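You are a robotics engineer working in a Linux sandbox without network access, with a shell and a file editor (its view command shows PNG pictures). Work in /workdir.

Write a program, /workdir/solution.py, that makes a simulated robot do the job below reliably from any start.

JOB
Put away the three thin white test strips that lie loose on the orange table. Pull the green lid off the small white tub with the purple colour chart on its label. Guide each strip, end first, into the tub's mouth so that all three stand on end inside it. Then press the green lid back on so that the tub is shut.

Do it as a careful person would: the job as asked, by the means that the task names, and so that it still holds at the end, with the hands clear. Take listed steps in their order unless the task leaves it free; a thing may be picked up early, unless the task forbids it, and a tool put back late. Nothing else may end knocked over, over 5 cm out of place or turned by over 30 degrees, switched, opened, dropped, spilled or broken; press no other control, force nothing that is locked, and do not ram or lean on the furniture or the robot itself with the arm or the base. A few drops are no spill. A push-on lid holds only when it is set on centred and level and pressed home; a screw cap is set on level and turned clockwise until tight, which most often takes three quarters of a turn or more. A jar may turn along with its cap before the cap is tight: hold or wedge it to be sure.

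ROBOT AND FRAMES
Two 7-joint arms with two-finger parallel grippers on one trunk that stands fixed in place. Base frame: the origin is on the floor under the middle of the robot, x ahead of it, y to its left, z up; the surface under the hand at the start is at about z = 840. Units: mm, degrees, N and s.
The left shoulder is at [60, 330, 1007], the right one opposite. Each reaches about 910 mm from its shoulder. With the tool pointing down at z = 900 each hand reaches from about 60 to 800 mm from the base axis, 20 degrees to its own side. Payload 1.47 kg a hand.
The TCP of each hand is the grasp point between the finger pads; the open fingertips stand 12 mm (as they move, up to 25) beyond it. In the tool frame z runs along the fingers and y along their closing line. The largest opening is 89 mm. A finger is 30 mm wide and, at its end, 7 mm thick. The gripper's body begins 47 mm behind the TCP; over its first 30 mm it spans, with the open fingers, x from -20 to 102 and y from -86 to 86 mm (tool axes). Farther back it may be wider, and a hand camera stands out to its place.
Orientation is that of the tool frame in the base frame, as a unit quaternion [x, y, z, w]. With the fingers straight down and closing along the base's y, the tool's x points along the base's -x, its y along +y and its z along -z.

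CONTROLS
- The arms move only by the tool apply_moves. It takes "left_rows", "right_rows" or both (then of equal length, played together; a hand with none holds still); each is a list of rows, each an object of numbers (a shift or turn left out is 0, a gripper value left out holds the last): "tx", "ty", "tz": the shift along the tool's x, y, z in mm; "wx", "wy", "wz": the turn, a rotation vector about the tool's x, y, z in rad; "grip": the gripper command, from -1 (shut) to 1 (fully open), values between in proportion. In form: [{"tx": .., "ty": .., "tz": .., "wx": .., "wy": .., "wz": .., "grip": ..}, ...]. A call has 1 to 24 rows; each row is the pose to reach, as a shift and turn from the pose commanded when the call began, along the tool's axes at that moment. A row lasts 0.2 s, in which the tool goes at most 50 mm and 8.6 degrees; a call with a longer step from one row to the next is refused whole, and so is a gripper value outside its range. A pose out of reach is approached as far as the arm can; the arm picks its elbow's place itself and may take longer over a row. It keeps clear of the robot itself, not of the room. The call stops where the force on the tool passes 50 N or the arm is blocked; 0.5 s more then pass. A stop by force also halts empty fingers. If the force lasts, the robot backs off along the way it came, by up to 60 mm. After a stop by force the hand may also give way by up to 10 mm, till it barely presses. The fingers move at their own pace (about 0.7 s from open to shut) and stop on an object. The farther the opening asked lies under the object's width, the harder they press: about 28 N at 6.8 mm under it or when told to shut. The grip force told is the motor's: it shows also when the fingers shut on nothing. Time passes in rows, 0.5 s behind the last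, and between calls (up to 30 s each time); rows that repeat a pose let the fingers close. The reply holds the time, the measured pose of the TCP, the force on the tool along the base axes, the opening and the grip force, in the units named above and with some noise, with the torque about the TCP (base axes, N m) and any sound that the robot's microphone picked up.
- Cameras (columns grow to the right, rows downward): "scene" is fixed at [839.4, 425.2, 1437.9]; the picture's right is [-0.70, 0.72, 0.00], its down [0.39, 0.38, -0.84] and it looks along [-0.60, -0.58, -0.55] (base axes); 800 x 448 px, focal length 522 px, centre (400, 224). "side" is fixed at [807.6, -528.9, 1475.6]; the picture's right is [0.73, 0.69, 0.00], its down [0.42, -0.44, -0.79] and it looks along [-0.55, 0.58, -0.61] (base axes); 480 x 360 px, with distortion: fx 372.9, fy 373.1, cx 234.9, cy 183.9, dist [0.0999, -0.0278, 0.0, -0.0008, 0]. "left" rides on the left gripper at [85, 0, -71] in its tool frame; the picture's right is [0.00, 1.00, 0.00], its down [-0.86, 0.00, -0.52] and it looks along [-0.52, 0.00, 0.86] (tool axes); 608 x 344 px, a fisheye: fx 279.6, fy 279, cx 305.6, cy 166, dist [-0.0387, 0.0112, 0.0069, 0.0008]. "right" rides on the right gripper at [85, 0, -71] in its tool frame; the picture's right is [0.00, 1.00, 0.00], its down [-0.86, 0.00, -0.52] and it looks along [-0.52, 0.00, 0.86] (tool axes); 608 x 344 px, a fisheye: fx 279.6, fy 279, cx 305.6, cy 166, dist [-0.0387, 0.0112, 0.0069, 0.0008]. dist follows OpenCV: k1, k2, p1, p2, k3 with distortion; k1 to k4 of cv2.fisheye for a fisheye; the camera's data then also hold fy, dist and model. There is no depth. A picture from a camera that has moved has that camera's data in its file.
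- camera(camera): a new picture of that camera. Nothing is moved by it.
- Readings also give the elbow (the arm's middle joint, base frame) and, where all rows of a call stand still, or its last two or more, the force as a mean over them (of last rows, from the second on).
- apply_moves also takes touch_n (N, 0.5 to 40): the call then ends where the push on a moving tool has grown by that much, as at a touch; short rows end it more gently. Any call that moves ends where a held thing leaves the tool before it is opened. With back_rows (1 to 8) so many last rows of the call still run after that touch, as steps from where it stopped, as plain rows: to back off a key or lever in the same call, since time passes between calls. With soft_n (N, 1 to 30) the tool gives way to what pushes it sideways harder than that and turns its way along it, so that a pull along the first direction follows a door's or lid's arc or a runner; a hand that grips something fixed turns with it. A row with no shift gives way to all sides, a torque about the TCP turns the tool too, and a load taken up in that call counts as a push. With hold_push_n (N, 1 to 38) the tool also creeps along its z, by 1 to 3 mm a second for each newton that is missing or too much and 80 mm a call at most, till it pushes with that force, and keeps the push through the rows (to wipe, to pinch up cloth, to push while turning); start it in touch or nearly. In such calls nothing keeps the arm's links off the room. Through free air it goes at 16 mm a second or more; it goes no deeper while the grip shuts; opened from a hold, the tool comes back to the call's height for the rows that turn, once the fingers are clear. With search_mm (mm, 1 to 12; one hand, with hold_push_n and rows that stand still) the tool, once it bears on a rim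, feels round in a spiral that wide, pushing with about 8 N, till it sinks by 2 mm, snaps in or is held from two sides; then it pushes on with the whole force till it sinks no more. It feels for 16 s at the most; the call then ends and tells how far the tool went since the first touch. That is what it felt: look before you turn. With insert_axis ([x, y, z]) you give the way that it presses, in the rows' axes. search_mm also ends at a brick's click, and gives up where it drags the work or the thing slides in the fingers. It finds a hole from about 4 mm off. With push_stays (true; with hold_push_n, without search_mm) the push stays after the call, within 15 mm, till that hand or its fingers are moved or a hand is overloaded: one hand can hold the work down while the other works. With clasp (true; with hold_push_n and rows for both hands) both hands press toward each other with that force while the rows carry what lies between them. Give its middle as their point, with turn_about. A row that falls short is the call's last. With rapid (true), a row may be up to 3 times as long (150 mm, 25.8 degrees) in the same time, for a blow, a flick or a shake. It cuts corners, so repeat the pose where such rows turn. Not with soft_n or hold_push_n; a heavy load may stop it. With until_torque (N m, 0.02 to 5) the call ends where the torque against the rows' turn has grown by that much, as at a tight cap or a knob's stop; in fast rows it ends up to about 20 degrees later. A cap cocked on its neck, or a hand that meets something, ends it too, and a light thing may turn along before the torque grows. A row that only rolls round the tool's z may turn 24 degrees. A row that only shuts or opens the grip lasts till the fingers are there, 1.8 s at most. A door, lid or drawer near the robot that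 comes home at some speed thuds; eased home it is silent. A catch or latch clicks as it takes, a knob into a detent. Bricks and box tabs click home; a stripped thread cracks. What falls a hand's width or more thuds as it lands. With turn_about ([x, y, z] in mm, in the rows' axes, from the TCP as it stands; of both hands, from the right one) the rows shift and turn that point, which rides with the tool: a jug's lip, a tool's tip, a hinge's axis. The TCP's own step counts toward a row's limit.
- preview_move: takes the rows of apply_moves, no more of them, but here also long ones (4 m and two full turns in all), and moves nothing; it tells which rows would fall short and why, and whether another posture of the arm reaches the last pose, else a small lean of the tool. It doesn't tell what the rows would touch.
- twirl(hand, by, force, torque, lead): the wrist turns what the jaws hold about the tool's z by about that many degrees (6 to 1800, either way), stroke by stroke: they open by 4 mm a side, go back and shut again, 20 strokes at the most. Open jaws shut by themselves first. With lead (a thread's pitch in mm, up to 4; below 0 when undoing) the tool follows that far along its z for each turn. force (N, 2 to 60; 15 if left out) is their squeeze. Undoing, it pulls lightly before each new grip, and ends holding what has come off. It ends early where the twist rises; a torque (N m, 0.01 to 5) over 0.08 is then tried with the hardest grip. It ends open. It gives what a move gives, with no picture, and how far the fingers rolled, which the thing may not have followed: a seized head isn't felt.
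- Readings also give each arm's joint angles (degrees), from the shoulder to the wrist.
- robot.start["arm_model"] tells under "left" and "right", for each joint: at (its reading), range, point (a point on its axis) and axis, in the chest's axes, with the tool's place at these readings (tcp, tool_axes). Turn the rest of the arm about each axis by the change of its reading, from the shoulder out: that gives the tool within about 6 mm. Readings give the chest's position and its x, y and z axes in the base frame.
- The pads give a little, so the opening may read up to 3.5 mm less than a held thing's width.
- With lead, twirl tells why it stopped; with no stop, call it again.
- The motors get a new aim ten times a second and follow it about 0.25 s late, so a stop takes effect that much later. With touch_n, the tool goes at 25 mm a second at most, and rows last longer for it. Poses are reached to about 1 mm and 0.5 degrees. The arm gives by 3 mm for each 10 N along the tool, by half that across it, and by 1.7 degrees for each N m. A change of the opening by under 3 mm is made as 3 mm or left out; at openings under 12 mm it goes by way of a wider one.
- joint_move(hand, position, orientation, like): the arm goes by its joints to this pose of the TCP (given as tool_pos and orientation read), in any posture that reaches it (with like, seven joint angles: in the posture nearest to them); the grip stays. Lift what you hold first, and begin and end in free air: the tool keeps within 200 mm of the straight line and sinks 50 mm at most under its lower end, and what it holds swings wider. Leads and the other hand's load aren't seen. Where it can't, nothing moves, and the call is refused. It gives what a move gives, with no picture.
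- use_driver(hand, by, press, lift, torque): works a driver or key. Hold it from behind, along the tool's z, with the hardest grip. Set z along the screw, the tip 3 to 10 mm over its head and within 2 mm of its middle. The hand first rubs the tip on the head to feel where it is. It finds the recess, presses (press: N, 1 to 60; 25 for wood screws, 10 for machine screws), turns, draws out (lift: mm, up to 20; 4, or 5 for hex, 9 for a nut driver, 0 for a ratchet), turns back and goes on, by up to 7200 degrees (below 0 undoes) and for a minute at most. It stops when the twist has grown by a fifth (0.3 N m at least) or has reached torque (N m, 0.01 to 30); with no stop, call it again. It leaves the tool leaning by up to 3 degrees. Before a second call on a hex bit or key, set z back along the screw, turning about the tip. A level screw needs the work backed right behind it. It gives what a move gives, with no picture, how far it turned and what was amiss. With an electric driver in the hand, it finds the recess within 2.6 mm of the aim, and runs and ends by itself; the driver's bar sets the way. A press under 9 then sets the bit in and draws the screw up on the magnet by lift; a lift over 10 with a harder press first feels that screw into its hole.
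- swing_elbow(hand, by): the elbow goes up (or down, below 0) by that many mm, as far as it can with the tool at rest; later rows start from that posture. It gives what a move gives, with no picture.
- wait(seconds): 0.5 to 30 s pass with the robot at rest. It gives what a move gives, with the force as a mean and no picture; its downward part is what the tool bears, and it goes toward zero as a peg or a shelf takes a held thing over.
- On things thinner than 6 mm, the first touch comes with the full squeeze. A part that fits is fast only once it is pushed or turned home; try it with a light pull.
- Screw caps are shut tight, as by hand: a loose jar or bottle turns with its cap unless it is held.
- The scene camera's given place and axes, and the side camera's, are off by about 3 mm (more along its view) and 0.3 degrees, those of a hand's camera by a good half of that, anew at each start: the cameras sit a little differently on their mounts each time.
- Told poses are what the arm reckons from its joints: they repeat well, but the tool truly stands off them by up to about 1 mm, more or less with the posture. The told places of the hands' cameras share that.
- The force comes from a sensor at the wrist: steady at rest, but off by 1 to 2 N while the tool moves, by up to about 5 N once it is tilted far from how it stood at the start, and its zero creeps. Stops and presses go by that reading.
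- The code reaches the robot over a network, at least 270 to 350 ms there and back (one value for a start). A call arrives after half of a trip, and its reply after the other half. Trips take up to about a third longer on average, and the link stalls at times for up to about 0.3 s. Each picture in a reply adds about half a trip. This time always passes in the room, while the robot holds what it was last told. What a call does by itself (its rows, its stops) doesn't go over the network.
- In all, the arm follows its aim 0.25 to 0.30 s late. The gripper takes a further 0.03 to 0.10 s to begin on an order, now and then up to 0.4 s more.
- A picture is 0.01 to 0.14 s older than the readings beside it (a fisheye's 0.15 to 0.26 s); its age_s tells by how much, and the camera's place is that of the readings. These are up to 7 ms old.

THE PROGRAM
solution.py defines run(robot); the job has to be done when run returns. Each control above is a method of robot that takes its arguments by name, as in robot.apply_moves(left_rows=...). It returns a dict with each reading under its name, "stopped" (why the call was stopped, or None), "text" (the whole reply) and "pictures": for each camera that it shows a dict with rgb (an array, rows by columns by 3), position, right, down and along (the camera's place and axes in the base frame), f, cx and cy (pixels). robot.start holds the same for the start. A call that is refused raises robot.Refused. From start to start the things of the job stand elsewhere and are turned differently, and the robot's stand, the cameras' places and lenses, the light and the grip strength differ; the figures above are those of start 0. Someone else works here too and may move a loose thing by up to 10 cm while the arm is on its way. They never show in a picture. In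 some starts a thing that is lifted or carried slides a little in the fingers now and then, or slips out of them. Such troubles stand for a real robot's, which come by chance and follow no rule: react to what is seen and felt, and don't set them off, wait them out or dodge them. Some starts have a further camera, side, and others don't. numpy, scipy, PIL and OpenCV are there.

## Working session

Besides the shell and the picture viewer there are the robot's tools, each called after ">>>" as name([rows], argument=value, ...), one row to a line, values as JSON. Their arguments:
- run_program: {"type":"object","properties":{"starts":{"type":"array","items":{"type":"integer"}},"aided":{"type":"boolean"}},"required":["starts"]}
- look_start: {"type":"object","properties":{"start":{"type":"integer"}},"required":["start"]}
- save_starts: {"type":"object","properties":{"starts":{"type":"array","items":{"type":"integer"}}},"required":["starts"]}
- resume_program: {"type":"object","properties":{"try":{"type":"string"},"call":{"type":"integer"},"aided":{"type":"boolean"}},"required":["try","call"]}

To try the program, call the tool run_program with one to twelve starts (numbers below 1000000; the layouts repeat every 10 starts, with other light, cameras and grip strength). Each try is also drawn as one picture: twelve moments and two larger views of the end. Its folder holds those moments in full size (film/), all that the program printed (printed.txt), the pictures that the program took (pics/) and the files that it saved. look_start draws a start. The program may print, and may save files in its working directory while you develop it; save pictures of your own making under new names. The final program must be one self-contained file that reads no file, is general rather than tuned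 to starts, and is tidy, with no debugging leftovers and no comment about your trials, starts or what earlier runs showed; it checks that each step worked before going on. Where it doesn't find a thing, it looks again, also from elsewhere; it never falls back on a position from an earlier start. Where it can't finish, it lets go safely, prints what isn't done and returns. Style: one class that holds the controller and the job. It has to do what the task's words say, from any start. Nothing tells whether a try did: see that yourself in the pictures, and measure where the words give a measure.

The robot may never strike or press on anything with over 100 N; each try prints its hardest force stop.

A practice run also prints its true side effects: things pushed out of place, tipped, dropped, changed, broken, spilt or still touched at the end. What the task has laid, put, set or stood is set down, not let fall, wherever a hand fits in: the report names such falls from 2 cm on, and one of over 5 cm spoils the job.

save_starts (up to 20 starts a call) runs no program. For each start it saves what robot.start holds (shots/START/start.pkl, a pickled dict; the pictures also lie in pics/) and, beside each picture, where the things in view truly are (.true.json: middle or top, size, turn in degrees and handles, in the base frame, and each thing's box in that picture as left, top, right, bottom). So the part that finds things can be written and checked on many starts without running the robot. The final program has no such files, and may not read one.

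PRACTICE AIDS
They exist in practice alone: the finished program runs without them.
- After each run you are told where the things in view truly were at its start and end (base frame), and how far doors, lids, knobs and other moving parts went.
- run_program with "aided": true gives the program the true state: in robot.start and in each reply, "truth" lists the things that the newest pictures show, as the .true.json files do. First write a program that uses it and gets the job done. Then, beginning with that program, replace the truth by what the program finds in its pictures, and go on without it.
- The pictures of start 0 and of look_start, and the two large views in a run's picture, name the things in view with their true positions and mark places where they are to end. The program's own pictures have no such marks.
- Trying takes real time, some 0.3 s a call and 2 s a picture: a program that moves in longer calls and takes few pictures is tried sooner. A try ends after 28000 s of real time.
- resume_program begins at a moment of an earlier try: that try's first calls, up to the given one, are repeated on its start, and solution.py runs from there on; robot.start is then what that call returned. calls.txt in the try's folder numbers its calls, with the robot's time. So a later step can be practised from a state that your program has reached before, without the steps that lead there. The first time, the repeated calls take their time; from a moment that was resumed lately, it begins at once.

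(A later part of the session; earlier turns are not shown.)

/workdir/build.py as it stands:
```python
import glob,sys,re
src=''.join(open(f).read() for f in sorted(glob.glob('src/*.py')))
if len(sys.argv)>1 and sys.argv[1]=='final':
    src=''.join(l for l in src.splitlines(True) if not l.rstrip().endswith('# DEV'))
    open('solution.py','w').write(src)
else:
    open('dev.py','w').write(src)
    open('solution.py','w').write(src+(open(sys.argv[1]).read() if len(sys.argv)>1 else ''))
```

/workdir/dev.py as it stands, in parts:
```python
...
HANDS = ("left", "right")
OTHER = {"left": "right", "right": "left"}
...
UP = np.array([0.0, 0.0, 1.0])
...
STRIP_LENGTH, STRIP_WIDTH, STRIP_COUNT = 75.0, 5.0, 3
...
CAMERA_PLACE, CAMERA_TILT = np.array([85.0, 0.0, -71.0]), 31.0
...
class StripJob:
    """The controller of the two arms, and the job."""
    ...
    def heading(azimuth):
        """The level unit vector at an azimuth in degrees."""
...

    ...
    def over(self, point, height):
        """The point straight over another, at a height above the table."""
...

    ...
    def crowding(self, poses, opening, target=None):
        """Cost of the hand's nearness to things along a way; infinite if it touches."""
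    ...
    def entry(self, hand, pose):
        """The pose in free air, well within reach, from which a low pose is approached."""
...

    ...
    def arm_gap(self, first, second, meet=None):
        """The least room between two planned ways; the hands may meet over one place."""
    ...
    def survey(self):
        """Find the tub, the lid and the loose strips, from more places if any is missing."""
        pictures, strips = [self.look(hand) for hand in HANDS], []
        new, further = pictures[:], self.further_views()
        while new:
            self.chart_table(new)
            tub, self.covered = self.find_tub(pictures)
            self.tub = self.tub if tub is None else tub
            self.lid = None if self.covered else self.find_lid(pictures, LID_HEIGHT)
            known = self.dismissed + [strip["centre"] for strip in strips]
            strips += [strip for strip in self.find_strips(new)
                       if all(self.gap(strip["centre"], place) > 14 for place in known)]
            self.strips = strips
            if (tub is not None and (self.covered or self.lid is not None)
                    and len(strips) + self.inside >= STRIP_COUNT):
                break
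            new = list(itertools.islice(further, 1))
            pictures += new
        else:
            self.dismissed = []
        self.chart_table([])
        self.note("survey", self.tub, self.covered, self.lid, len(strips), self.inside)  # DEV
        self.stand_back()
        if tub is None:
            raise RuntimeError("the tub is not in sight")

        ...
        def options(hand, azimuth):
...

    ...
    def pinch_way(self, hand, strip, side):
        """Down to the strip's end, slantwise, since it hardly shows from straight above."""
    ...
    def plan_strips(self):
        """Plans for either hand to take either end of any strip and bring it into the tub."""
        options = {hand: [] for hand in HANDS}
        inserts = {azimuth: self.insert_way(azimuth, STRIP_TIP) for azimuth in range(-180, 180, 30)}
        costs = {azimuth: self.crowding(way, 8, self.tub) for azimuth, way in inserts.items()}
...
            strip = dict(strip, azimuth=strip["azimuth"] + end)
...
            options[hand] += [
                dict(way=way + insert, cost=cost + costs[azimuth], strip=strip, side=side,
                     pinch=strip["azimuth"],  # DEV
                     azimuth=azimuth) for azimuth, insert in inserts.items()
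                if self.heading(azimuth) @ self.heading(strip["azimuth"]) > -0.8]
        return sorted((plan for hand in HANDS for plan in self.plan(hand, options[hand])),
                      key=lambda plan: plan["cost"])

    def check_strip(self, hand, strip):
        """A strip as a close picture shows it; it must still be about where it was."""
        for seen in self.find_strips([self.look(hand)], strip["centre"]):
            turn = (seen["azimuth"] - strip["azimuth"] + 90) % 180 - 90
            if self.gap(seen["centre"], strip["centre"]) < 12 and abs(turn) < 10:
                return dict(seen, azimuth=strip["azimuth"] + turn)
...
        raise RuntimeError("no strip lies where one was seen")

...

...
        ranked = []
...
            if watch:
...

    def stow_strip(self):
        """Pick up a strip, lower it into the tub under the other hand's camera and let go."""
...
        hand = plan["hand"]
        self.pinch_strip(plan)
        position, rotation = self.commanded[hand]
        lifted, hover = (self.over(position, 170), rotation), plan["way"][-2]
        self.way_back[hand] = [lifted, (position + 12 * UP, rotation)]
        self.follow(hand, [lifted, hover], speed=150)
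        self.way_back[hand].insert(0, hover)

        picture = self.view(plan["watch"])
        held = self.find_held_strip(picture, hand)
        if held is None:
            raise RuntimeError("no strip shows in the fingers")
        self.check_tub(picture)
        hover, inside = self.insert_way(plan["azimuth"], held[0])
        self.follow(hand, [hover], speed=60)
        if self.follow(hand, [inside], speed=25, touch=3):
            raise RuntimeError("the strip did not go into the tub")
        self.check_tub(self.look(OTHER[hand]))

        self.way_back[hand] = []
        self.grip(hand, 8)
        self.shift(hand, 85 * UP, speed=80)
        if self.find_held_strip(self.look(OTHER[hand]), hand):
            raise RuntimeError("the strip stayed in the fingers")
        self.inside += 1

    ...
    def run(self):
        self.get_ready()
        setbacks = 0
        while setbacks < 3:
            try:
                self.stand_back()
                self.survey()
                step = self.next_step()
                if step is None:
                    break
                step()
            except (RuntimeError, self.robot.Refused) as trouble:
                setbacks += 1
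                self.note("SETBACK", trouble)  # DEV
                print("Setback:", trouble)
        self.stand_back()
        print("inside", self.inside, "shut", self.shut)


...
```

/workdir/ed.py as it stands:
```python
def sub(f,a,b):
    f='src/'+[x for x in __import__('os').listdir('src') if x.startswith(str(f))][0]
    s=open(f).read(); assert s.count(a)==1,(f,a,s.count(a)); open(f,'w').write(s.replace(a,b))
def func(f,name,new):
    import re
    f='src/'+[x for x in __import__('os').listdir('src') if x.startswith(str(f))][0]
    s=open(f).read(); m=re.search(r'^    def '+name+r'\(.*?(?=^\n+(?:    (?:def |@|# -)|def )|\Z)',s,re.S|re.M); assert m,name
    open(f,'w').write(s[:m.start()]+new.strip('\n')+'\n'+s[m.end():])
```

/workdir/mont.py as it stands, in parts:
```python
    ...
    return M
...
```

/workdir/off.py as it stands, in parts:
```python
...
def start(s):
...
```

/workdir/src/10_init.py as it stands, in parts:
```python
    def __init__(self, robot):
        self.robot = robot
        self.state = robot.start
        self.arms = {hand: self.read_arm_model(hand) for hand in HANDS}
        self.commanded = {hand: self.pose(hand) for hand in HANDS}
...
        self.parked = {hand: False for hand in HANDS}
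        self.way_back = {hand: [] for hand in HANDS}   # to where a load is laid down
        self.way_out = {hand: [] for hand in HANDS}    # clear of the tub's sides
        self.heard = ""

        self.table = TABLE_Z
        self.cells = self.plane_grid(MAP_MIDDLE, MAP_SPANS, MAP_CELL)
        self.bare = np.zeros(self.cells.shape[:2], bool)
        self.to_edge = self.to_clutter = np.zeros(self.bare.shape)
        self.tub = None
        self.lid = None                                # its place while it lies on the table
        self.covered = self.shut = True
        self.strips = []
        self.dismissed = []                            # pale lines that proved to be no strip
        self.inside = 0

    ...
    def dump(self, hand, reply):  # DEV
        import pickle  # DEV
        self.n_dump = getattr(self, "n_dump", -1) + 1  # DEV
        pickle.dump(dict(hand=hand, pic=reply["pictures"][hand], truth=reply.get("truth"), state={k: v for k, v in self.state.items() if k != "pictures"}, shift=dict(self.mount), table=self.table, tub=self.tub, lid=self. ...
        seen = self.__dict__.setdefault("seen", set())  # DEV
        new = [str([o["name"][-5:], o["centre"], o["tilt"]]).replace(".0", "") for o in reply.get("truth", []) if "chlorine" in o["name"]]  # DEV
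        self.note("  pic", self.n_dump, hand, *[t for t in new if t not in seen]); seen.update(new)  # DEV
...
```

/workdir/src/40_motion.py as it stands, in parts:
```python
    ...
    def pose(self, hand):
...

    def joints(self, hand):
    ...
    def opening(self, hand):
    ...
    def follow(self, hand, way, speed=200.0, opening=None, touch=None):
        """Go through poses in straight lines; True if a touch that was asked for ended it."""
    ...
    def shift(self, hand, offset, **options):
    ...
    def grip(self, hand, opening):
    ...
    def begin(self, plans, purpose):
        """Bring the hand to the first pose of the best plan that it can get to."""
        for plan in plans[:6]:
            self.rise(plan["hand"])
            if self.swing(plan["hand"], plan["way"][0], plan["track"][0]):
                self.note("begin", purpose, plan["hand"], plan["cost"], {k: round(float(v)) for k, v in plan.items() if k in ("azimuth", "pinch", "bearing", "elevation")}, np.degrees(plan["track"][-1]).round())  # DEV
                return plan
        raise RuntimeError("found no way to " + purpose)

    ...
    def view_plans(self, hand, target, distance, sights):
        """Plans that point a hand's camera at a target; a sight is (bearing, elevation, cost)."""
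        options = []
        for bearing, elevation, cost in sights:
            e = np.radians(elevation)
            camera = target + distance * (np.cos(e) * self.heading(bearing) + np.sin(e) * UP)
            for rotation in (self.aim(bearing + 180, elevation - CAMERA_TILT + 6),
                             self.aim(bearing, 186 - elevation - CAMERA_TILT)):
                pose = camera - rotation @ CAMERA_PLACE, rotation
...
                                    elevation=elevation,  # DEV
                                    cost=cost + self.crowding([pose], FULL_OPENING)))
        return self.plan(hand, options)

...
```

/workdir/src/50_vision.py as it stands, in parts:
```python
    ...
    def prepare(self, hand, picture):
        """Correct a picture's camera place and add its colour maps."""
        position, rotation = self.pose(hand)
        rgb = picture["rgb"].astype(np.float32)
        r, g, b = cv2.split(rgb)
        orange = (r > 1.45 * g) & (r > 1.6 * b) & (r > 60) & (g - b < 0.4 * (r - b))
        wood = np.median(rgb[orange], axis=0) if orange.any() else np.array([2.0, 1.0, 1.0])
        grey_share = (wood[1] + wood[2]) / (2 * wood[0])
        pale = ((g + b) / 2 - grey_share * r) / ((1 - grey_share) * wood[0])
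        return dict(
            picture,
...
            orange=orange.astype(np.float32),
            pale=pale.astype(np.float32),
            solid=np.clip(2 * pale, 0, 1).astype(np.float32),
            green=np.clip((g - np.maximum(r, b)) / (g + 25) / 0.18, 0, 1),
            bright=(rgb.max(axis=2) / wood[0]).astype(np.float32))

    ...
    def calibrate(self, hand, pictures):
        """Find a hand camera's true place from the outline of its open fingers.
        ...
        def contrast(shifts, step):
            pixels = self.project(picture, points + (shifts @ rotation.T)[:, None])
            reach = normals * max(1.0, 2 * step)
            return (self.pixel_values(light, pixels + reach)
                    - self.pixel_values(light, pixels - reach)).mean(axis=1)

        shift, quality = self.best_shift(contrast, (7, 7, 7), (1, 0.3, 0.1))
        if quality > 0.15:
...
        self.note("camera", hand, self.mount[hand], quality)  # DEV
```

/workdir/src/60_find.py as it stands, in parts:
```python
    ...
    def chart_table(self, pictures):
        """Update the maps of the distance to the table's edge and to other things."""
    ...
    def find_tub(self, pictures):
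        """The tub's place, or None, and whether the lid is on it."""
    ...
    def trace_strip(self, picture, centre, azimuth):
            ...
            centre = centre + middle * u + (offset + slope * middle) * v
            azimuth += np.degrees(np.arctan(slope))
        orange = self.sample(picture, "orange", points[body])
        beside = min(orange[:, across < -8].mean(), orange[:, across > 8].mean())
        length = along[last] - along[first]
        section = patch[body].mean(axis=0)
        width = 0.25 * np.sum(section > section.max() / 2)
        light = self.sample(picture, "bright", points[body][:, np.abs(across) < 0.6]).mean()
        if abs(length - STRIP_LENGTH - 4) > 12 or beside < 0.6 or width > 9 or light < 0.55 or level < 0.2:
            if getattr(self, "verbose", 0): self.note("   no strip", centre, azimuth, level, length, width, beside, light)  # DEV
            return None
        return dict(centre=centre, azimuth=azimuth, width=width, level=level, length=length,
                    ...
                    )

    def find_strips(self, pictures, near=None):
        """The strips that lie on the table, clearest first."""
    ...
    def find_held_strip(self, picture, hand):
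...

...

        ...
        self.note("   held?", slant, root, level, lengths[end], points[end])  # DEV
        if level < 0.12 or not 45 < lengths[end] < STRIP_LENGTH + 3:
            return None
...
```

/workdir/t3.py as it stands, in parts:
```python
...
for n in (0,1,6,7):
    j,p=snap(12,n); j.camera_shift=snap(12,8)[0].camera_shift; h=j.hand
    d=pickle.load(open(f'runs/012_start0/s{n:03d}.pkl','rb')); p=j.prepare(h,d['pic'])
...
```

```bash
cd /workdir && python3 - <<'E'
from ed import *
sub(10,'self.camera_shift = {hand: np.zeros(3) for hand in HANDS}','self.mount = {hand: CAMERA_PLACE for hand in HANDS}')
sub(10,'shift=dict(self.camera_shift)','shift=dict(self.mount)')
sub(50,'''position=picture["position"] + self.pose(hand)[1] @ self.camera_shift[hand],''','''position=position + rotation @ self.mount[hand],''')
sub(50,'''        rgb = picture["rgb"].astype''','''        position, rotation = self.pose(hand)
        rgb = picture["rgb"].astype''')
sub(50,'''self.camera_shift[hand] = self.camera_shift[hand] - shift''','''self.mount[hand] = self.mount[hand] - shift''')
sub(50,'''hand, self.camera_shift[hand], quality''','''hand, self.mount[hand], quality''')
sub(40,'''                options.append(dict(way=[self.entry(hand, pose), pose],
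                                    bearing=bearing, elevation=elevation,  # DEV
''','''                options.append(dict(way=[self.entry(hand, pose), pose], bearing=bearing,
                                    elevation=elevation,  # DEV
''')
func(70,'plan_watch','''
    def add_watch(self, plans):
        """Give each plan ways for the free hand to watch from the side, and rank them anew."""
        sights = [(bearing, elevation, abs(elevation - 45) / 15)
                  for bearing in range(-180, 180, 20) for elevation in (35, 45, 55)]
        views = {hand: self.view_plans(hand, self.over(self.tub, 90), 260, sights) for hand in HANDS}
        for view in views["left"] + views["right"]:
            view["swing"] = dict(view, track=np.vstack(
                [np.linspace(self.joints(view["hand"]), view["track"][0], 8), view["track"]]))
        ranked = []
        for plan in plans[:60]:
            stay, watch = dict(plan, track=plan["track"][-4:]), []
            for view in views[OTHER[plan["hand"]]]:
                turn = abs((view["bearing"] - plan["azimuth"] + 180) % 360 - 180)
                room = self.arm_gap(stay, view["swing"]) if 35 < turn < 125 else 0
                if room > 25:
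                    watch.append(dict(view, cost=view["cost"] + abs(turn - 85) / 40 + 50 / room))
            if watch:
                watch.sort(key=lambda view: view["cost"])
                ranked.append(dict(plan, watch=watch,
                                   cost=plan["cost"] + watch[0]["cost"] + 2 / len(watch)))
        return sorted(ranked, key=lambda plan: plan["cost"])
''')
sub(70,'''        plans = (dict(plan, watch=self.plan_watch(plan)) for plan in self.plan_strips()[:12])
        plan = self.begin((plan for plan in plans if plan["watch"]), "take a strip")
''','''        plan = self.begin(self.add_watch(self.plan_strips()), "take a strip")
''')
sub(40,'for plan in itertools.islice(plans, 6):','for plan in plans[:6]:')
sub(70,'''        for strip, hand, end in itertools.product(self.strips, HANDS, (0, 180)):
            strip = dict(strip, azimuth=strip["azimuth"] + end)
            ways = {side: self.pinch_way(hand, strip, side) for side in (90, -90)}
            for side, way in ways.items():
                cost = self.crowding(way, 40, strip["centre"])
                options[hand] += [
                    dict(way=way + insert, cost=cost + costs[azimuth], strip=strip, side=side,
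                         pinch=strip["azimuth"],  # DEV
                         azimuth=azimuth) for azimuth, insert in inserts.items()
                    if self.heading(azimuth) @ self.heading(strip["azimuth"]) > -0.8]
''','''        clearest = self.strips[:max(1, STRIP_COUNT - self.inside)]
        for strip, hand, end, side in itertools.product(clearest, HANDS, (0, 180), (90, -90)):
            strip = dict(strip, azimuth=strip["azimuth"] + end)
            way = self.pinch_way(hand, strip, side)
            cost = self.crowding(way, 40, strip["centre"])
            options[hand] += [
                dict(way=way + insert, cost=cost + costs[azimuth], strip=strip, side=side,
                     pinch=strip["azimuth"],  # DEV
                     azimuth=azimuth) for azimuth, insert in inserts.items()
                if self.heading(azimuth) @ self.heading(strip["azimuth"]) > -0.8]
''')
sub(70,'''        raise RuntimeError("no strip lies where''','''        self.dismissed.append(strip["centre"])
        raise RuntimeError("no strip lies where''')
sub(70,'''            pictures += new
''','''            pictures += new
        else:
            self.dismissed = []
''')
sub(60,"or width > 9 or light < 0.55:","or width > 9 or light < 0.55 or level < 0.2:")
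E
sed -i 's/j.camera_shift=/j.mount=/' off.py
python3 build.py
cat > t.py <<'E'
from off import *
def parked(j):
    for h in HANDS: j.state[h+'_joint angles']=[-27,-35,0,110,21,103,98]
for s in range(10):
    j=start(s); j.quiet=1; t=time.time()
    for h in HANDS: j.calibrate(h,[j.prepare(h,j.state['pictures'][h])])
    P=[j.prepare(h,j.state['pictures'][h]) for h in HANDS]
    j.chart_table(P); j.tub,c=j.find_tub(P); j.chart_table(P); j.strips=S=j.find_strips(P); parked(j)
    print(s,c,(j.tub-j.true_tub)[:2],len(S),j.mount); t=time.time()
    pl=j.add_watch(j.plan_strips())
    for st in S:
        q=[p for p in pl if p['strip']['centre'] is st['centre']]
        print('     ',st['centre'][:2].round(),len(q),[(p['hand'],round(p['pinch']),p['azimuth'],round(float(p['cost']),1),len(p['watch']),p['watch'][0]['bearing']) for p in q[:3:2]],round(time.time()-t,1))
E
python3 t.py
```

```text
0 True [-1.5  1.7] 3 {'left': array([ 85.6,   1.1, -69.9]), 'right': array([ 84.1,   0. , -68.3])}
      [ 484. -116.] 22 [('right', 81, 150, 2.5, 10, 80), ('left', 81, 30, 2.6, 7, -60)] 2.5
      [464. 123.] 10 [('right', 81, 150, 2.6, 10, 80), ('left', 81, 30, 2.6, 7, -60)] 2.5
      [ 504. -227.] 10 [('right', 261, 0, 2.5, 11, 80), ('right', 261, -30, 2.6, 7, 60)] 2.5
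1 True [-1.65  1.2 ] 3 {'left': array([ 83.4,   1.3, -73.1]), 'right': array([ 83.5,  -2.6, -71.9])}
      [484. -65.] 16 [('right', 81, 120, 2.3, 10, 40), ('right', 81, 150, 2.5, 10, 80)] 2.4
      [ 504. -176.] 10 [('right', 260, 0, 2.4, 11, 80), ('right', 80, 120, 3.6, 10, 40)] 2.4
      [462. 171.] 4 [('left', 81, 30, 2.9, 7, -40), ('left', 81, 60, 4.1, 2, -40)] 2.4
2 True [-3.85  1.65] 4 {'left': array([ 84.2,  -0.6, -67.1]), 'right': array([ 85.3,  -0.4, -69.3])}
      [464. 224.] 6 [('left', 260, -60, 4.2, 11, -140), ('left', 260, -90, 4.8, 6, -160)] 2.0
      [485. -18.] 10 [('left', 260, -60, 5.6, 11, -140), ('right', 80, 90, 6.0, 5, 140)] 2.0
      [ 504. -128.] 4 [('right', 260, 0, 5.3, 4, 80), ('right', 80, 90, 7.4, 5, 140)] 2.0
      [ 759. -156.] 0 [] 2.0
3 True [-1.65  1.8 ] 4 {'left': array([ 83.5,   0.3, -67.6]), 'right': array([ 83.8,   0.2, -67.2])}
      [415. 221.] 4 [('left', 80, 30, 2.9, 6, -60), ('left', 80, 60, 7.9, 1, -40)] 2.4
      [ 455. -128.] 17 [('right', 260, 0, 2.4, 11, 80), ('left', 260, -120, 2.9, 14, -60)] 2.4
      [435. -15.] 20 [('right', 261, 0, 3.3, 11, 80), ('left', 261, -90, 3.5, 10, -160)] 2.4
      [ 702. -160.] 0 [] 2.4
4 True [ 0.8 -1. ] 3 {'left': array([ 84.8,   0.6, -70. ]), 'right': array([ 85. ,  -2.2, -73.8])}
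      [486. -17.] 20 [('right', 80, 120, 3.1, 10, 60), ('right', 80, 120, 3.4, 10, 60)] 2.4
      [ 506. -127.] 16 [('right', 260, 0, 2.5, 9, 80), ('right', 80, 120, 4.0, 10, 60)] 2.4
      [465. 224.] 2 [('left', 80, 30, 2.9, 4, -60)] 2.4
5 True [-1.  -0.5] 3 {'left': array([ 82.7,  -1.2, -69.3]), 'right': array([ 82.1,   1.2, -67. ])}
      [ 484. -117.] 12 [('right', 80, 150, 4.2, 10, 80), ('right', 80, 120, 4.4, 10, 40)] 2.8
      [ 503. -227.] 6 [('right', 260, 0, 5.4, 11, 80), ('right', 80, 150, 5.6, 10, 80)] 2.8
      [464. 122.] 18 [('right', 80, 150, 4.9, 10, 80), ('right', 260, 0, 5.3, 11, 80)] 2.8
6 True [-1.65  1.  ] 3 {'left': array([ 84.2,   0.9, -71.2]), 'right': array([ 82.2,   0.5, -69.3])}
      [486. -18.] 18 [('right', 81, 120, 2.3, 10, 40), ('right', 81, 150, 2.5, 10, 80)] 2.5
      [464. 221.] 13 [('left', 80, 30, 2.7, 7, -40), ('left', 260, -120, 3.7, 13, -40)] 2.5
      [ 506. -129.] 12 [('right', 261, 0, 2.4, 11, 80), ('right', 81, 120, 3.6, 10, 40)] 2.5
7 True [-2.35 -0.65] 3 {'left': array([ 82.7,   1.5, -69.8]), 'right': array([ 83.3,  -1.4, -68.6])}
      [465. 172.] 9 [('left', 260, -60, 4.4, 11, -140), ('right', 260, 0, 6.4, 4, 80)] 2.0
      [ 504. -181.] 4 [('right', 260, 0, 6.2, 4, 80), ('right', 80, 90, 7.2, 5, 140)] 2.0
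      [485. -67.] 10 [('left', 260, -60, 5.2, 11, -140), ('right', 80, 90, 6.4, 5, 140)] 2.0
8 True [-4.65 -1.5 ] 3 {'left': array([ 83.9,   1. , -68.8]), 'right': array([ 85. ,  -0.3, -70.7])}
      [536. -18.] 10 [('left', 261, -60, 5.2, 11, -140), ('right', 81, 60, 5.4, 11, 140)] 1.9
      [516. 222.] 4 [('left', 261, -60, 4.1, 11, -140), ('left', 261, -90, 7.3, 6, -160)] 1.9
      [ 556. -130.] 6 [('right', 260, 30, 4.7, 5, 100), ('right', 80, 60, 6.5, 11, 140)] 1.9
9 True [-0.85  2.  ] 3 {'left': array([ 85.3,   0. , -70.9]), 'right': array([ 83. ,  -0.5, -71.2])}
      [434. -68.] 16 [('right', 260, 0, 3.8, 8, 80), ('left', 260, -90, 3.9, 8, -180)] 1.9
      [415. 172.] 4 [('left', 80, 30, 2.9, 4, -60), ('right', 80, 120, 8.8, 7, 60)] 1.9
      [ 453. -178.] 10 [('right', 260, 0, 2.6, 8, 80), ('right', 260, -30, 2.9, 4, 60)] 1.9
```

>>> run_program(starts=[0], aided=true)

```text
start 0: the program ran to its end; ended at 3375 s after 1557 calls; force stops 0; side effects: none; picture: runs/014_start0/film.png
truly, at the start (base frame, mm): chlorine strip tub middle [432.0, 51.0, 884.0], turned -18.0 degrees; chlorine test strip middle [464.0, 123.0, 842.0], turned -10.0 degrees; chlorine test strip middle [484.0, -117.0, 842.0], turned 170.0 degrees; chlorine test strip middle [504.0, -227.0, 842.0], turned -10.0 degrees; chlorine strip tub lid middle [432.0, 51.0, 924.0], turned -18.0 degrees; scrubbing brush middle [650.0, 283.0, 882.0], turned -86.0 degrees; grout brush middle [664.0, 98.0, 848.0], turned -90.0 degrees
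truly, at the end (base frame, mm): chlorine strip tub middle [432.0, 51.0, 884.0], turned -18.0 degrees; chlorine test strip middle [430.0, 42.0, 881.0], turned 152.0 degrees; chlorine test strip middle [484.0, -117.0, 842.0], turned 170.0 degrees; chlorine test strip middle [411.0, -299.0, 840.0], turned -60.0 degrees; biofilm spray trigger middle [660.0, -523.0, 1065.0], turned to -0.0 degrees (shut 0.0, open 20.0)
truly, parts that move: biofilm spray trigger turns from 0 (shut) to 20 (open) degrees: -0 at the start, -0 to -0 on the way, -0 at the end; power key slides from 0 (shut) to 2 (open) mm: -0 at the start, -0 to -0 on the way, -0 at the end; zero key slides from 0 (shut) to 2 (open) mm: -0 at the start, -0 to -0 on the way, -0 at the end; read key slides from 0 (shut) to 2 (open) mm: -0 at the start, -0 to -0 on the way, -0 at the end; meter hood turns from 0 (shut) to 105 (open) degrees: -0 at the start, -0 to -0 on the way, -0 at the end
Setback: the tub is out of sight
Setback: the tub is out of sight
Setback: the tub is out of sight
inside 58 shut False
```

```bash
cd /workdir; ./lg 14 "   strip" | tail -n +14 | head -120
```

```text
43    reply left {'heard': 'pop'} [431.7  51.5 975.1] [0.2, 0.0, -0.1]
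43 pulled 47.2 [ 0.2  0.  -0.1] [-0.6  0.5  0.6]
43   pic 8 right ['b lid', [432, 51, 958], 0]
50 laid down [570.6  77.8 863.5]
59 tub down [432.4  40.7 894. ]
70   pic 9 left ['p tub', [432, 52, 884], 0]
70    lid? 91.0 [516.1  160.35 931.  ] 0.38
70    mouth? 12 [433.25  48.05 928.  ] 0.79
70    lid? 13.0 [569.5  80.  853. ] 0.69
70 survey [433.25  48.05 928.  ] False [569.5  80.  853. ] 4 0
77 begin take a strip right 2.46 {'pinch': 260, 'azimuth': 0} [ 27.   8.  41. 135. -99.  66. 139.]
77   pic 11 right ['b lid', [571, 77, 846], 0]
86 table at [ 496.6 -269.1  865.1] [ 496.05 -269.4   865.1 ]
88 pinched 0.0 [-0.3  0.   0.2]
100 begin get a view left 1.15 {'bearing': 80, 'elevation': 45} [ -13.    4.    0.  124.   61.   94. -133.]
101   pic 13 left ['strip', [412, -301, 840], 80]
101    held? -34.1 10.5 0.19 52.5 [-58.47   0.    62.43]
101    mouth? 12 [432.1  51.2 928. ] 0.94
108    mouth? 12 [433.1  54.2 928. ] 0.58
112    held? -7.0 12.1 0.01 61.0 [-75.55   0.    42.03]
125    lid? 91.0 [515.25 160.55 931.  ] 0.38
125    mouth? 12 [432.45  49.2  928.  ] 0.78
125    lid? 13.0 [568.5  79.8 853. ] 0.69
125 survey [432.45  49.2  928.  ] False [568.5  79.8 853. ] 3 1
133 begin take a strip right 2.55 {'pinch': 80, 'azimuth': 150} [  12.   47.   16.   74.   45.  106. -129.]
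142 table at [471.1 164.9 865.1] [470.77 164.91 865.1 ]
145 pinched 0.3 [ 0.  -0.5  0.1]
155 begin get a view left 1.33 {'bearing': 80, 'elevation': 45} [ -13.    4.    0.  124.   61.   94. -134.]
157   pic 20 left ['strip', [421, 56, 981], 160]
157    held? 0.3 0.7 0.77 62.5 [-77.5    0.    22.87]
157    mouth? 12 [432.3   50.85 928.  ] 0.93
162   pic 21 left ['strip', [433, 50, 895], 160]
162    mouth? 12 [431.8   51.85 928.  ] 0.6
166   pic 22 left ['strip', [430, 42, 881], 158]
166    held? 47.3 -7.4 0.01 65.5 [-59.42   0.   -33.04]
182    lid? 91.0 [515.   160.15 931.  ] 0.39
182    mouth? 12 [432.3  48.7 928. ] 0.77
182    lid? 13.0 [568.65  79.   853.  ] 0.68
182 survey [432.3  48.7 928. ] False [568.65  79.   853.  ] 3 2
189 begin take a strip right 2.74 {'pinch': 29, 'azimuth': 0} [-34. -72.  95. 143.   6.   4.  77.]
198 table at [ 452.5 -278.9  865. ] [ 452.51 -278.92  865.  ]
201 pinched 0.0 [ 0.1 -0.7  0. ]
211 begin get a view left 1.15 {'bearing': 80, 'elevation': 45} [ -13.    4.    0.  125.   61.   94. -133.]
212    held? -34.0 11.7 0.21 52.0 [-58.11   0.    63.28]
212    mouth? 12 [432.3  51.  928. ] 0.94
219    mouth? 12 [432.8  52.5 928. ] 0.56
223    held? -15.4 8.6 0.02 38.5 [-52.12   0.    41.32]
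236    lid? 91.0 [516.6 159.7 931. ] 0.36
236    mouth? 12 [432.45  48.5  928.  ] 0.79
236    lid? 13.0 [568.35  78.55 853.  ] 0.71
236 survey [432.45  48.5  928.  ] False [568.35  78.55 853.  ] 3 3
243 begin take a strip right 2.74 {'pinch': 29, 'azimuth': 0} [-35. -72.  95. 143.   6.   4.  78.]
252 table at [ 452.4 -278.7  865. ] [ 452.47 -278.78  865.  ]
254 pinched 0.0 [ 0.4 -0.9 -0.2]
264 begin get a view left 1.15 {'bearing': 80, 'elevation': 45} [ -13.    4.    0.  124.   61.   94. -133.]
266    held? -33.7 12.4 0.23 50.5 [-57.01   0.    62.92]
266    mouth? 12 [431.95  50.85 928.  ] 0.94
273    mouth? 12 [432.95  54.35 928.  ] 0.57
276    held? -12.4 11.6 0.02 30.0 [-44.3    0.    40.54]
289    lid? 91.0 [504.45 -33.3  931.  ] 0.37
289    mouth? 12 [431.6  48.2 928. ] 0.76
289    lid? 13.0 [569.55  79.65 853.  ] 0.67
289 survey [431.6  48.2 928. ] False [569.55  79.65 853.  ] 3 4
297 begin take a strip right 2.75 {'pinch': 30, 'azimuth': 0} [-34. -72.  95. 143.   6.   4.  77.]
306 table at [ 452.7 -279.   865.1] [ 452.67 -279.    865.1 ]
308 pinched 0.0 [ 0.4 -0.7 -0.3]
318 begin get a view left 1.15 {'bearing': 80, 'elevation': 45} [ -13.    4.    0.  125.   61.   94. -133.]
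320    held? -34.1 12.4 0.2 50.5 [-56.82   0.    63.21]
320    mouth? 12 [432.3   50.85 928.  ] 0.94
326    mouth? 12 [432.8  54.2 928. ] 0.56
330    held? -11.0 12.9 0.01 35.5 [-49.85   0.    42.17]
343    lid? 91.0 [516.1  160.05 931.  ] 0.37
343    mouth? 12 [432.95  48.05 928.  ] 0.79
343    lid? 13.0 [567.85  79.65 853.  ] 0.67
343 survey [432.95  48.05 928.  ] False [567.85  79.65 853.  ] 3 5
351 begin take a strip right 2.74 {'pinch': 29, 'azimuth': 0} [-35. -72.  95. 143.   6.   4.  77.]
359 table at [ 453.1 -278.4  865.1] [ 453.13 -278.6   865.1 ]
362 pinched 0.0 [ 0.4 -1.1 -0.2]
372 begin get a view left 1.15 {'bearing': 80, 'elevation': 45} [ -13.    4.    0.  124.   61.   94. -133.]
373    held? -33.0 12.0 0.22 50.5 [-57.35   0.    62.  ]
373    mouth? 12 [432.1   50.85 928.  ] 0.94
380    mouth? 12 [432.45  52.05 928.  ] 0.58
384    held? 50.1 -11.0 0.02 27.5 [-32.64   0.    -9.6 ]
397    lid? 91.0 [507.15 154.85 931.  ] 0.4
397    mouth? 12 [431.95  48.55 928.  ] 0.78
397    lid? 13.0 [568.    78.35 853.  ] 0.69
397 survey [431.95  48.55 928.  ] False [568.    78.35 853.  ] 3 6
404 begin take a strip right 2.75 {'pinch': 30, 'azimuth': 0} [-34. -72.  95. 143.   6.   4.  77.]
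413 table at [ 452.8 -278.2  865. ] [ 452.81 -278.63  865.  ]
415 pinched 0.0 [ 0.  -1.4 -0.3]
425 begin get a view left 1.15 {'bearing': 80, 'elevation': 45} [ -13.    4.    0.  125.   61.   94. -133.]
426    held? -34.0 11.7 0.24 50.5 [-56.87   0.    62.44]
426    mouth? 12 [432.1   51.55 928.  ] 0.93
433    mouth? 12 [432.95  53.5  928.  ] 0.56
437    held? 48.6 -10.6 0.02 28.0 [-33.52   0.    -9.1 ]
450    lid? 91.0 [516.25 160.35 931.  ] 0.37
450    mouth? 12 [432.95  48.   928.  ] 0.79
450    lid? 13.0 [568.8  79.8 853. ] 0.71
450 survey [432.95  48.   928.  ] False [568.8  79.8 853. ] 2 7
458 begin take a strip right 2.74 {'pinch': 30, 'azimuth': 0} [-35. -72.  95. 143.   6.   4.  77.]
466 table at [ 452.8 -278.8  865.2] [ 452.39 -279.16  865.2 ]
469 pinched 0.0 [-0.1 -1.  -0.4]
479 begin get a view left 1.15 {'bearing': 80, 'elevation': 45} [ -13.    4.    0.  124.   61.   94. -133.]
480    held? -33.7 11.3 0.23 50.5 [-57.01   0.    61.82]
480    mouth? 12 [431.95  50.65 928.  ] 0.93
487    mouth? 12 [432.8   52.85 928.  ] 0.57
491    held? -15.7 9.4 0.01 49.5 [-62.65   0.    45.29]
504    lid? 91.0 [516.1  160.05 931.  ] 0.38
504    mouth? 12 [433.3   48.35 928.  ] 0.76
504    lid? 13.0 [568.15  79.35 853.  ] 0.68
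504 survey [433.3   48.35 928.  ] False [568.15  79.35 853.  ] 2 8
511 begin take a strip right 2.74 {'pinch': 30, 'azimuth': 0} [-35. -72.  95. 143.   6.   4.  77.]
520 table at [ 452.5 -279.1  865. ] [ 452.38 -279.17  865.  ]
522 pinched 0.0 [ 0.2 -1.2 -0.4]
532 begin get a view left 1.15 {'bearing': 80, 'elevation': 45} [ -13.    4.    0.  124.   61.   94. -133.]
533    held? -34.4 10.2 0.25 51.5 [-57.49   0.    61.8 ]
533    mouth? 12 [432.15  51.05 928.  ] 0.94
540    mouth? 12 [433.15  54.2  928.  ] 0.57
544    held? -8.3 11.2 0.01 58.5 [-72.89   0.    42.14]
557    lid? 91.0 [516.65 160.2  931.  ] 0.36
```

```bash
cd /workdir && sed -n '/^77 begin take/,/^133 begin/p' runs/014_start0/log.txt | cut -c1-200; sed -n '/^189 begin take/,/^211 begin/p' runs/014_start0/log.txt | cut -c1-200; python3 vw.py 14 '[11,12,13,20,21,22,25,26,27]' 0.8 3; sed -n 38,56p runs/014_start0/calls.txt | cut -c1-200; python3 - <<'E'
import pickle
for n in (12,13,17,18,24,25,26,31,33):
    d=pickle.load(open(f'runs/014_start0/s{n:03d}.pkl','rb'))
    for o in d['truth']:
        if o['name'].endswith('strip') and o['centre'][1]<-200: print(n,{k:v for k,v in o.items() if k not in('name',)})
E
```

```text
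77 begin take a strip right 2.46 {'pinch': 260, 'azimuth': 0} [ 27.   8.  41. 135. -99.  66. 139.]
77   pic 11 right ['b lid', [571, 77, 846], 0]
77    strip [ 501.28 -228.59  842.5 ] 80.12 0.6 74.0 4.0 0.91 1.0
77    strip [ 481.58 -118.32  842.5 ] 80.54 0.53 72.0 4.25 1.02 1.0
80   pic 12 right
80    strip [ 503.31 -227.52  842.5 ] 80.17 0.73 77.0 2.25 0.94 0.96
80    strip [ 483.49 -118.26  842.5 ] 80.64 0.54 78.0 3.25 1.03 1.0
86 table at [ 496.6 -269.1  865.1] [ 496.05 -269.4   865.1 ]
88 pinched 0.0 [-0.3  0.   0.2]
100 begin get a view left 1.15 {'bearing': 80, 'elevation': 45} [ -13.    4.    0.  124.   61.   94. -133.]
101   pic 13 left ['strip', [412, -301, 840], 80]
101    held? -34.1 10.5 0.19 52.5 [-58.47   0.    62.43]
101    mouth? 12 [432.1  51.2 928. ] 0.94
108   pic 14 left
108    mouth? 12 [433.1  54.2 928. ] 0.58
112   pic 15 left
112    held? -7.0 12.1 0.01 61.0 [-75.55   0.    42.03]
119 begin park left 0.0 {} [-27. -35.  -0. 110.  21. 103.  98.]
124 begin park right 0.0 {} [-27. -35.  -0. 110.  20. 102.  98.]
125   pic 16 left
125   pic 17 right
125    lid? 91.0 [515.25 160.55 931.  ] 0.38
125    mouth? 12 [432.45  49.2  928.  ] 0.78
125    lid? 13.0 [568.5  79.8 853. ] 0.69
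125    strip [ 410.76 -299.95  842.5 ] 29.46 0.99 74.5 6.75 1.24 1.0
125    strip [464.04 121.17 842.5 ] 80.16 0.48 74.0 7.25 0.93 1.0
125    strip [ 482.58 -115.45  842.5 ] 80.15 0.38 77.0 6.75 1.0 1.0
125 survey [432.45  49.2  928.  ] False [568.5  79.8 853. ] 3 1
133 begin take a strip right 2.55 {'pinch': 80, 'azimuth': 150} [  12.   47.   16.   74.   45.  106. -129.]
189 begin take a strip right 2.74 {'pinch': 29, 'azimuth': 0} [-34. -72.  95. 143.   6.   4.  77.]
189   pic 25 right
189    strip [ 414.23 -302.52  842.5 ] 29.36 1.12 73.5 6.25 1.23 1.0
192   pic 26 right
192    strip [ 415.46 -299.73  842.5 ] 29.33 1.23 73.0 5.25 1.23 1.0
198 table at [ 452.5 -278.9  865. ] [ 452.51 -278.92  865.  ]
201 pinched 0.0 [ 0.1 -0.7  0. ]
211 begin get a view left 1.15 {'bearing': 80, 'elevation': 45} [ -13.    4.    0.  125.   61.   94. -133.]
433
38 80.4 s camera
39 82.9 s apply_moves
40 85.8 s apply_moves
41 86.9 s apply_moves
42 88.3 s apply_moves
43 94.1 s apply_moves
44 99.5 s joint_move
45 100.7 s apply_moves
46 101.0 s camera
47 103.6 s apply_moves
48 108.0 s apply_moves
49 108.3 s camera
50 109.9 s apply_moves
51 111.9 s apply_moves
52 112.2 s camera
53 113.8 s apply_moves
54 119.2 s joint_move
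55 120.5 s apply_moves
56 123.5 s joint_move
12 {'centre': [504.0, -227.0, 842.0], 'size': [5.0, 13.0, 74.0], 'yaw': -10.0, 'tilt': 90, 'foot_top_z': [840.0, 845.0]}
13 {'centre': [412.0, -301.0, 840.0], 'size': [5.0, 13.0, 74.0], 'yaw': -61.0, 'tilt': 80, 'foot_top_z': [828.0, 853.0]}
17 {'centre': [412.0, -301.0, 840.0], 'size': [5.0, 13.0, 74.0], 'yaw': -61.0, 'tilt': 80, 'foot_top_z': [828.0, 853.0]}
18 {'centre': [412.0, -301.0, 840.0], 'size': [5.0, 13.0, 74.0], 'yaw': -61.0, 'tilt': 80, 'foot_top_z': [828.0, 853.0]}
24 {'centre': [412.0, -301.0, 840.0], 'size': [5.0, 13.0, 74.0], 'yaw': -61.0, 'tilt': 80, 'foot_top_z': [828.0, 853.0]}
25 {'centre': [412.0, -301.0, 840.0], 'size': [5.0, 13.0, 74.0], 'yaw': -61.0, 'tilt': 80, 'foot_top_z': [828.0, 853.0]}
26 {'centre': [412.0, -301.0, 840.0], 'size': [5.0, 13.0, 74.0], 'yaw': -61.0, 'tilt': 80, 'foot_top_z': [828.0, 853.0]}
31 {'centre': [412.0, -301.0, 840.0], 'size': [5.0, 13.0, 74.0], 'yaw': -61.0, 'tilt': 80, 'foot_top_z': [828.0, 853.0]}
33 {'centre': [412.0, -301.0, 840.0], 'size': [5.0, 13.0, 74.0], 'yaw': -61.0, 'tilt': 80, 'foot_top_z': [828.0, 853.0]}
```

View /workdir/view/a.png

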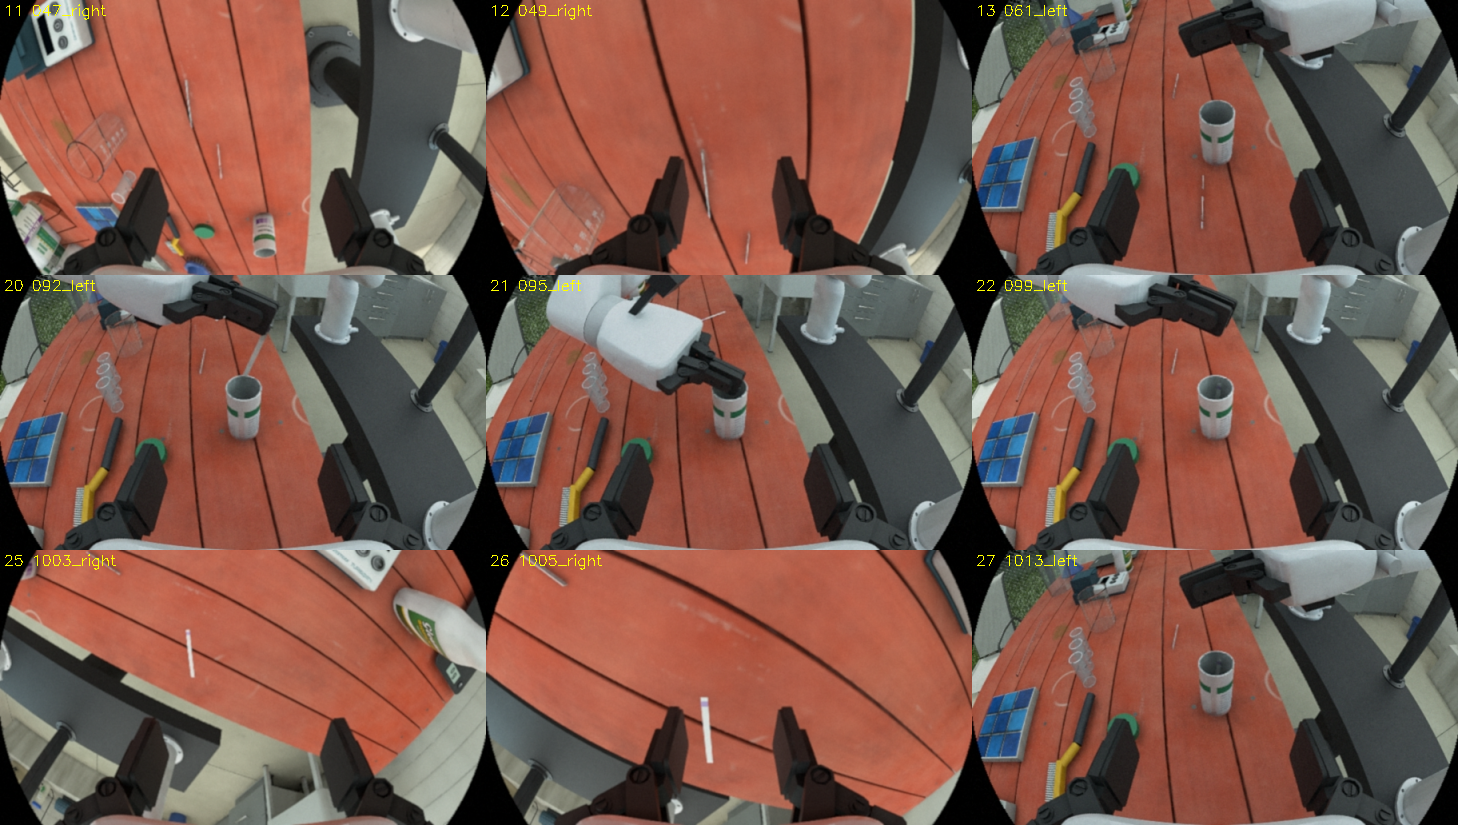

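```bash
cd /workdir && rm -f runs/014_start0/s0[4-9]*.pkl runs/014_start0/s[1-9]*.pkl; df -h . | tail -1; python3 - <<'E'
from ed import *
sub(70,'''        while setbacks < 3:
            try:''','''        for _ in range(9):
            if setbacks >= 3:
                break
            try:''')
sub(60,"if level < 0.12 or not 45","if level < 0.35 or not 45")
E
sed -i 's/fs=sorted(f for f in glob.glob(run+.\/pics\/\*.png.) if .\/000_. not in f)/fs=sorted((f for f in glob.glob(run+"\/pics\/*.png") if "\/000_" not in f),key=lambda f:int(f.split("\/")[-1].split("_")[0]))/' vw.py
cat > xbase.py <<'E'

def truth(j, cam="scene", what="strip"):
    r = j.robot.camera(camera=cam)
    return [(o["centre"], o["yaw"], o["tilt"]) for o in r["truth"] if o["name"].endswith(what)]
E
cat xbase.py - > x1.py <<'E'
def run(robot):
    j = StripJob(robot); h = "right"
    print(j.pose(h)[0], j.opening(h), truth(j, h))
    print(j.grip(h, 0), j.state["text"][-300:], truth(j, h))
    j.shift(h, 30 * UP)
    print(j.opening(h), truth(j))
E
python3 build.py x1.py
```

```text
/dev/vda        252G  1.9G   80G   3% /
```

>>> resume_program(try="runs/014_start0", call=41, aided=true)

```text
start 0: the program ran to its end; ended at 91 s after 5 calls; force stops 0; side effects: none; picture: runs/015_start0/film.png
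truly, at the start (base frame, mm): chlorine strip tub middle [432.0, 51.0, 884.0], turned -18.0 degrees; chlorine test strip middle [464.0, 123.0, 842.0], turned -10.0 degrees; chlorine test strip middle [484.0, -117.0, 842.0], turned 170.0 degrees; chlorine test strip middle [504.0, -227.0, 842.0], turned -10.0 degrees; chlorine strip tub lid middle [432.0, 51.0, 924.0], turned -18.0 degrees; scrubbing brush middle [650.0, 283.0, 882.0], turned -86.0 degrees; grout brush middle [664.0, 98.0, 848.0], turned -90.0 degrees
truly, at the end (base frame, mm): chlorine strip tub middle [432.0, 52.0, 884.0], turned -18.0 degrees; chlorine test strip middle [464.0, 123.0, 842.0], turned -10.0 degrees; chlorine test strip middle [484.0, -117.0, 842.0], turned 170.0 degrees; chlorine test strip middle [484.0, -318.0, 840.0], turned -11.0 degrees; lab beaker middle [660.0, -210.0, 887.0], turned -90.0 degrees; power key middle [660.0, -382.0, 878.0], slid to -0.0 (shut 0.0, open 2.0); zero key middle [660.0, -410.0, 878.0], slid to -0.0 (shut 0.0, open 2.0); read key middle [660.0, -438.0, 878.0], slid to -0.0 (shut 0.0, open 2.0); sample cell middle [674.0, -106.0, 872.0], turned -90.0 degrees; turbidity meter middle [710.0, -410.0, 858.0], turned -90.0 degrees; sample cell middle [662.0, -68.0, 872.0], turned -90.0 degrees; sample cell middle [650.0, -30.0, 872.0], turned -90.0 degrees; meter hood middle [757.0, -410.0, 904.0], turned to -0.0 degrees (shut 0.0, open 105.0); biofilm spray middle [660.0, -560.0, 975.0], turned -90.0 degrees; biofilm spray trigger middle [660.0, -523.0, 1065.0], turned to -0.0 degrees (shut 0.0, open 20.0); chlorine strip tub lid middle [571.0, 77.0, 846.0], turned -18.0 degrees
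truly, parts that move: biofilm spray trigger turns from 0 (shut) to 20 (open) degrees: -0 at the start, -0 to -0 on the way, -0 at the end; power key slides from 0 (shut) to 2 (open) mm: -0 at the start, -0 to -0 on the way, -0 at the end; zero key slides from 0 (shut) to 2 (open) mm: -0 at the start, -0 to -0 on the way, -0 at the end; read key slides from 0 (shut) to 2 (open) mm: -0 at the start, -0 to -0 on the way, -0 at the end; meter hood turns from 0 (shut) to 105 (open) degrees: -0 at the start, -0 to -0 on the way, -0 at the end
[ 496.5 -269.2  865.2] 17.5 [([464.0, 123.0, 842.0], -10.0, 90), ([484.0, -117.0, 842.0], 170.0, 90), ([482.0, -318.0, 842.0], 171.0, 90)]
0.0 pening: 0.0
right_finger_force: 23.0
right_joint angles: [8.1, 2.5, -0.1, 131.6, -0.2, 45.7, 108.0]
right_elbow: [124.0, -320.9, 1296.9]
right joints allow a turn about the tool's z of: [60.0, -280.0]
chest position: [0.1, -0.1, 1006.9]
chest axes: [[1.0, 0.0, 0.0], [0.0, 1.0, 0.0], [0.0, 0.0, 1.0]] [([464.0, 123.0, 842.0], -10.0, 90), ([484.0, -117.0, 842.0], 170.0, 90), ([489.0, -319.0, 842.0], 169.0, 94)]
0.0 [([464.0, 123.0, 842.0], -10.0, 90), ([484.0, -117.0, 842.0], 170.0, 90), ([484.0, -318.0, 840.0], -11.0, 80)]
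```

```bash
cd /workdir && cat xbase.py - > x1.py <<'E'
def run(robot):
    j = StripJob(robot); h = "right"
    def say(): print(j.state["time_s"], j.pose(h)[0], j.opening(h), [t for t in truth(j, h) if t[0][1] < -200])
    say()
    strip = dict(centre=np.array([503.31, -227.52, 842.5]), azimuth=260.17)
    way = j.pinch_way(h, strip, 90)
    j.follow(h, way[2:3], 50, 18); say()
    j.follow(h, way[3:4], 50, 18); say()
    j.shift(h, -11 * UP, speed=2.5, touch=2.5); say()
    j.shift(h, 0.6 * UP); say()
E
python3 build.py x1.py
```

```text
(no output)
```

>>> resume_program(try="runs/014_start0", call=38, aided=true)

```text
start 0: the program ran to its end; ended at 90 s after 9 calls; force stops 0; side effects: none; picture: runs/016_start0/film.png
truly, at the start (base frame, mm): chlorine strip tub middle [432.0, 51.0, 884.0], turned -18.0 degrees; chlorine test strip middle [464.0, 123.0, 842.0], turned -10.0 degrees; chlorine test strip middle [484.0, -117.0, 842.0], turned 170.0 degrees; chlorine test strip middle [504.0, -227.0, 842.0], turned -10.0 degrees; chlorine strip tub lid middle [432.0, 51.0, 924.0], turned -18.0 degrees; scrubbing brush middle [650.0, 283.0, 882.0], turned -86.0 degrees; grout brush middle [664.0, 98.0, 848.0], turned -90.0 degrees
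truly, at the end (base frame, mm): chlorine strip tub middle [432.0, 52.0, 884.0], turned -18.0 degrees; chlorine test strip middle [464.0, 123.0, 842.0], turned -10.0 degrees; chlorine test strip middle [484.0, -117.0, 842.0], turned 170.0 degrees; chlorine test strip middle [482.0, -318.0, 842.0], turned 171.0 degrees; lab beaker middle [660.0, -210.0, 887.0], turned -90.0 degrees; power key middle [660.0, -382.0, 878.0], slid to -0.0 (shut 0.0, open 2.0); zero key middle [660.0, -410.0, 878.0], slid to -0.0 (shut 0.0, open 2.0); read key middle [660.0, -438.0, 878.0], slid to -0.0 (shut 0.0, open 2.0); sample cell middle [674.0, -106.0, 872.0], turned -90.0 degrees; turbidity meter middle [710.0, -410.0, 858.0], turned -90.0 degrees; sample cell middle [662.0, -68.0, 872.0], turned -90.0 degrees; sample cell middle [650.0, -30.0, 872.0], turned -90.0 degrees; meter hood middle [757.0, -410.0, 904.0], turned to -0.0 degrees (shut 0.0, open 105.0); biofilm spray middle [660.0, -560.0, 975.0], turned -90.0 degrees; chlorine strip tub lid middle [571.0, 77.0, 846.0], turned -18.0 degrees; biofilm spray trigger middle [660.0, -523.0, 1065.0], turned to -0.0 degrees (shut 0.0, open 20.0)
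truly, parts that move: biofilm spray trigger turns from 0 (shut) to 20 (open) degrees: -0 at the start, -0 to -0 on the way, -0 at the end; power key slides from 0 (shut) to 2 (open) mm: -0 at the start, -0 to -0 on the way, -0 at the end; zero key slides from 0 (shut) to 2 (open) mm: -0 at the start, -0 to -0 on the way, -0 at the end; read key slides from 0 (shut) to 2 (open) mm: -0 at the start, -0 to -0 on the way, -0 at the end; meter hood turns from 0 (shut) to 105 (open) degrees: -0 at the start, -0 to -0 on the way, -0 at the end
80.4 [ 476.5 -266.8  899.7] 49.5 [([504.0, -227.0, 842.0], -10.0, 90)]
82.6 [ 495.8 -269.9  876.9] 17.5 [([482.0, -318.0, 842.0], 171.0, 90)]
84.0 [ 495.7 -270.   869.5] 17.5 [([482.0, -318.0, 842.0], 171.0, 90)]
88.0 [ 495.8 -269.7  865.2] 17.5 [([482.0, -318.0, 842.0], 171.0, 90)]
89.5 [ 495.8 -269.7  865.2] 17.5 [([482.0, -318.0, 842.0], 171.0, 90)]
```

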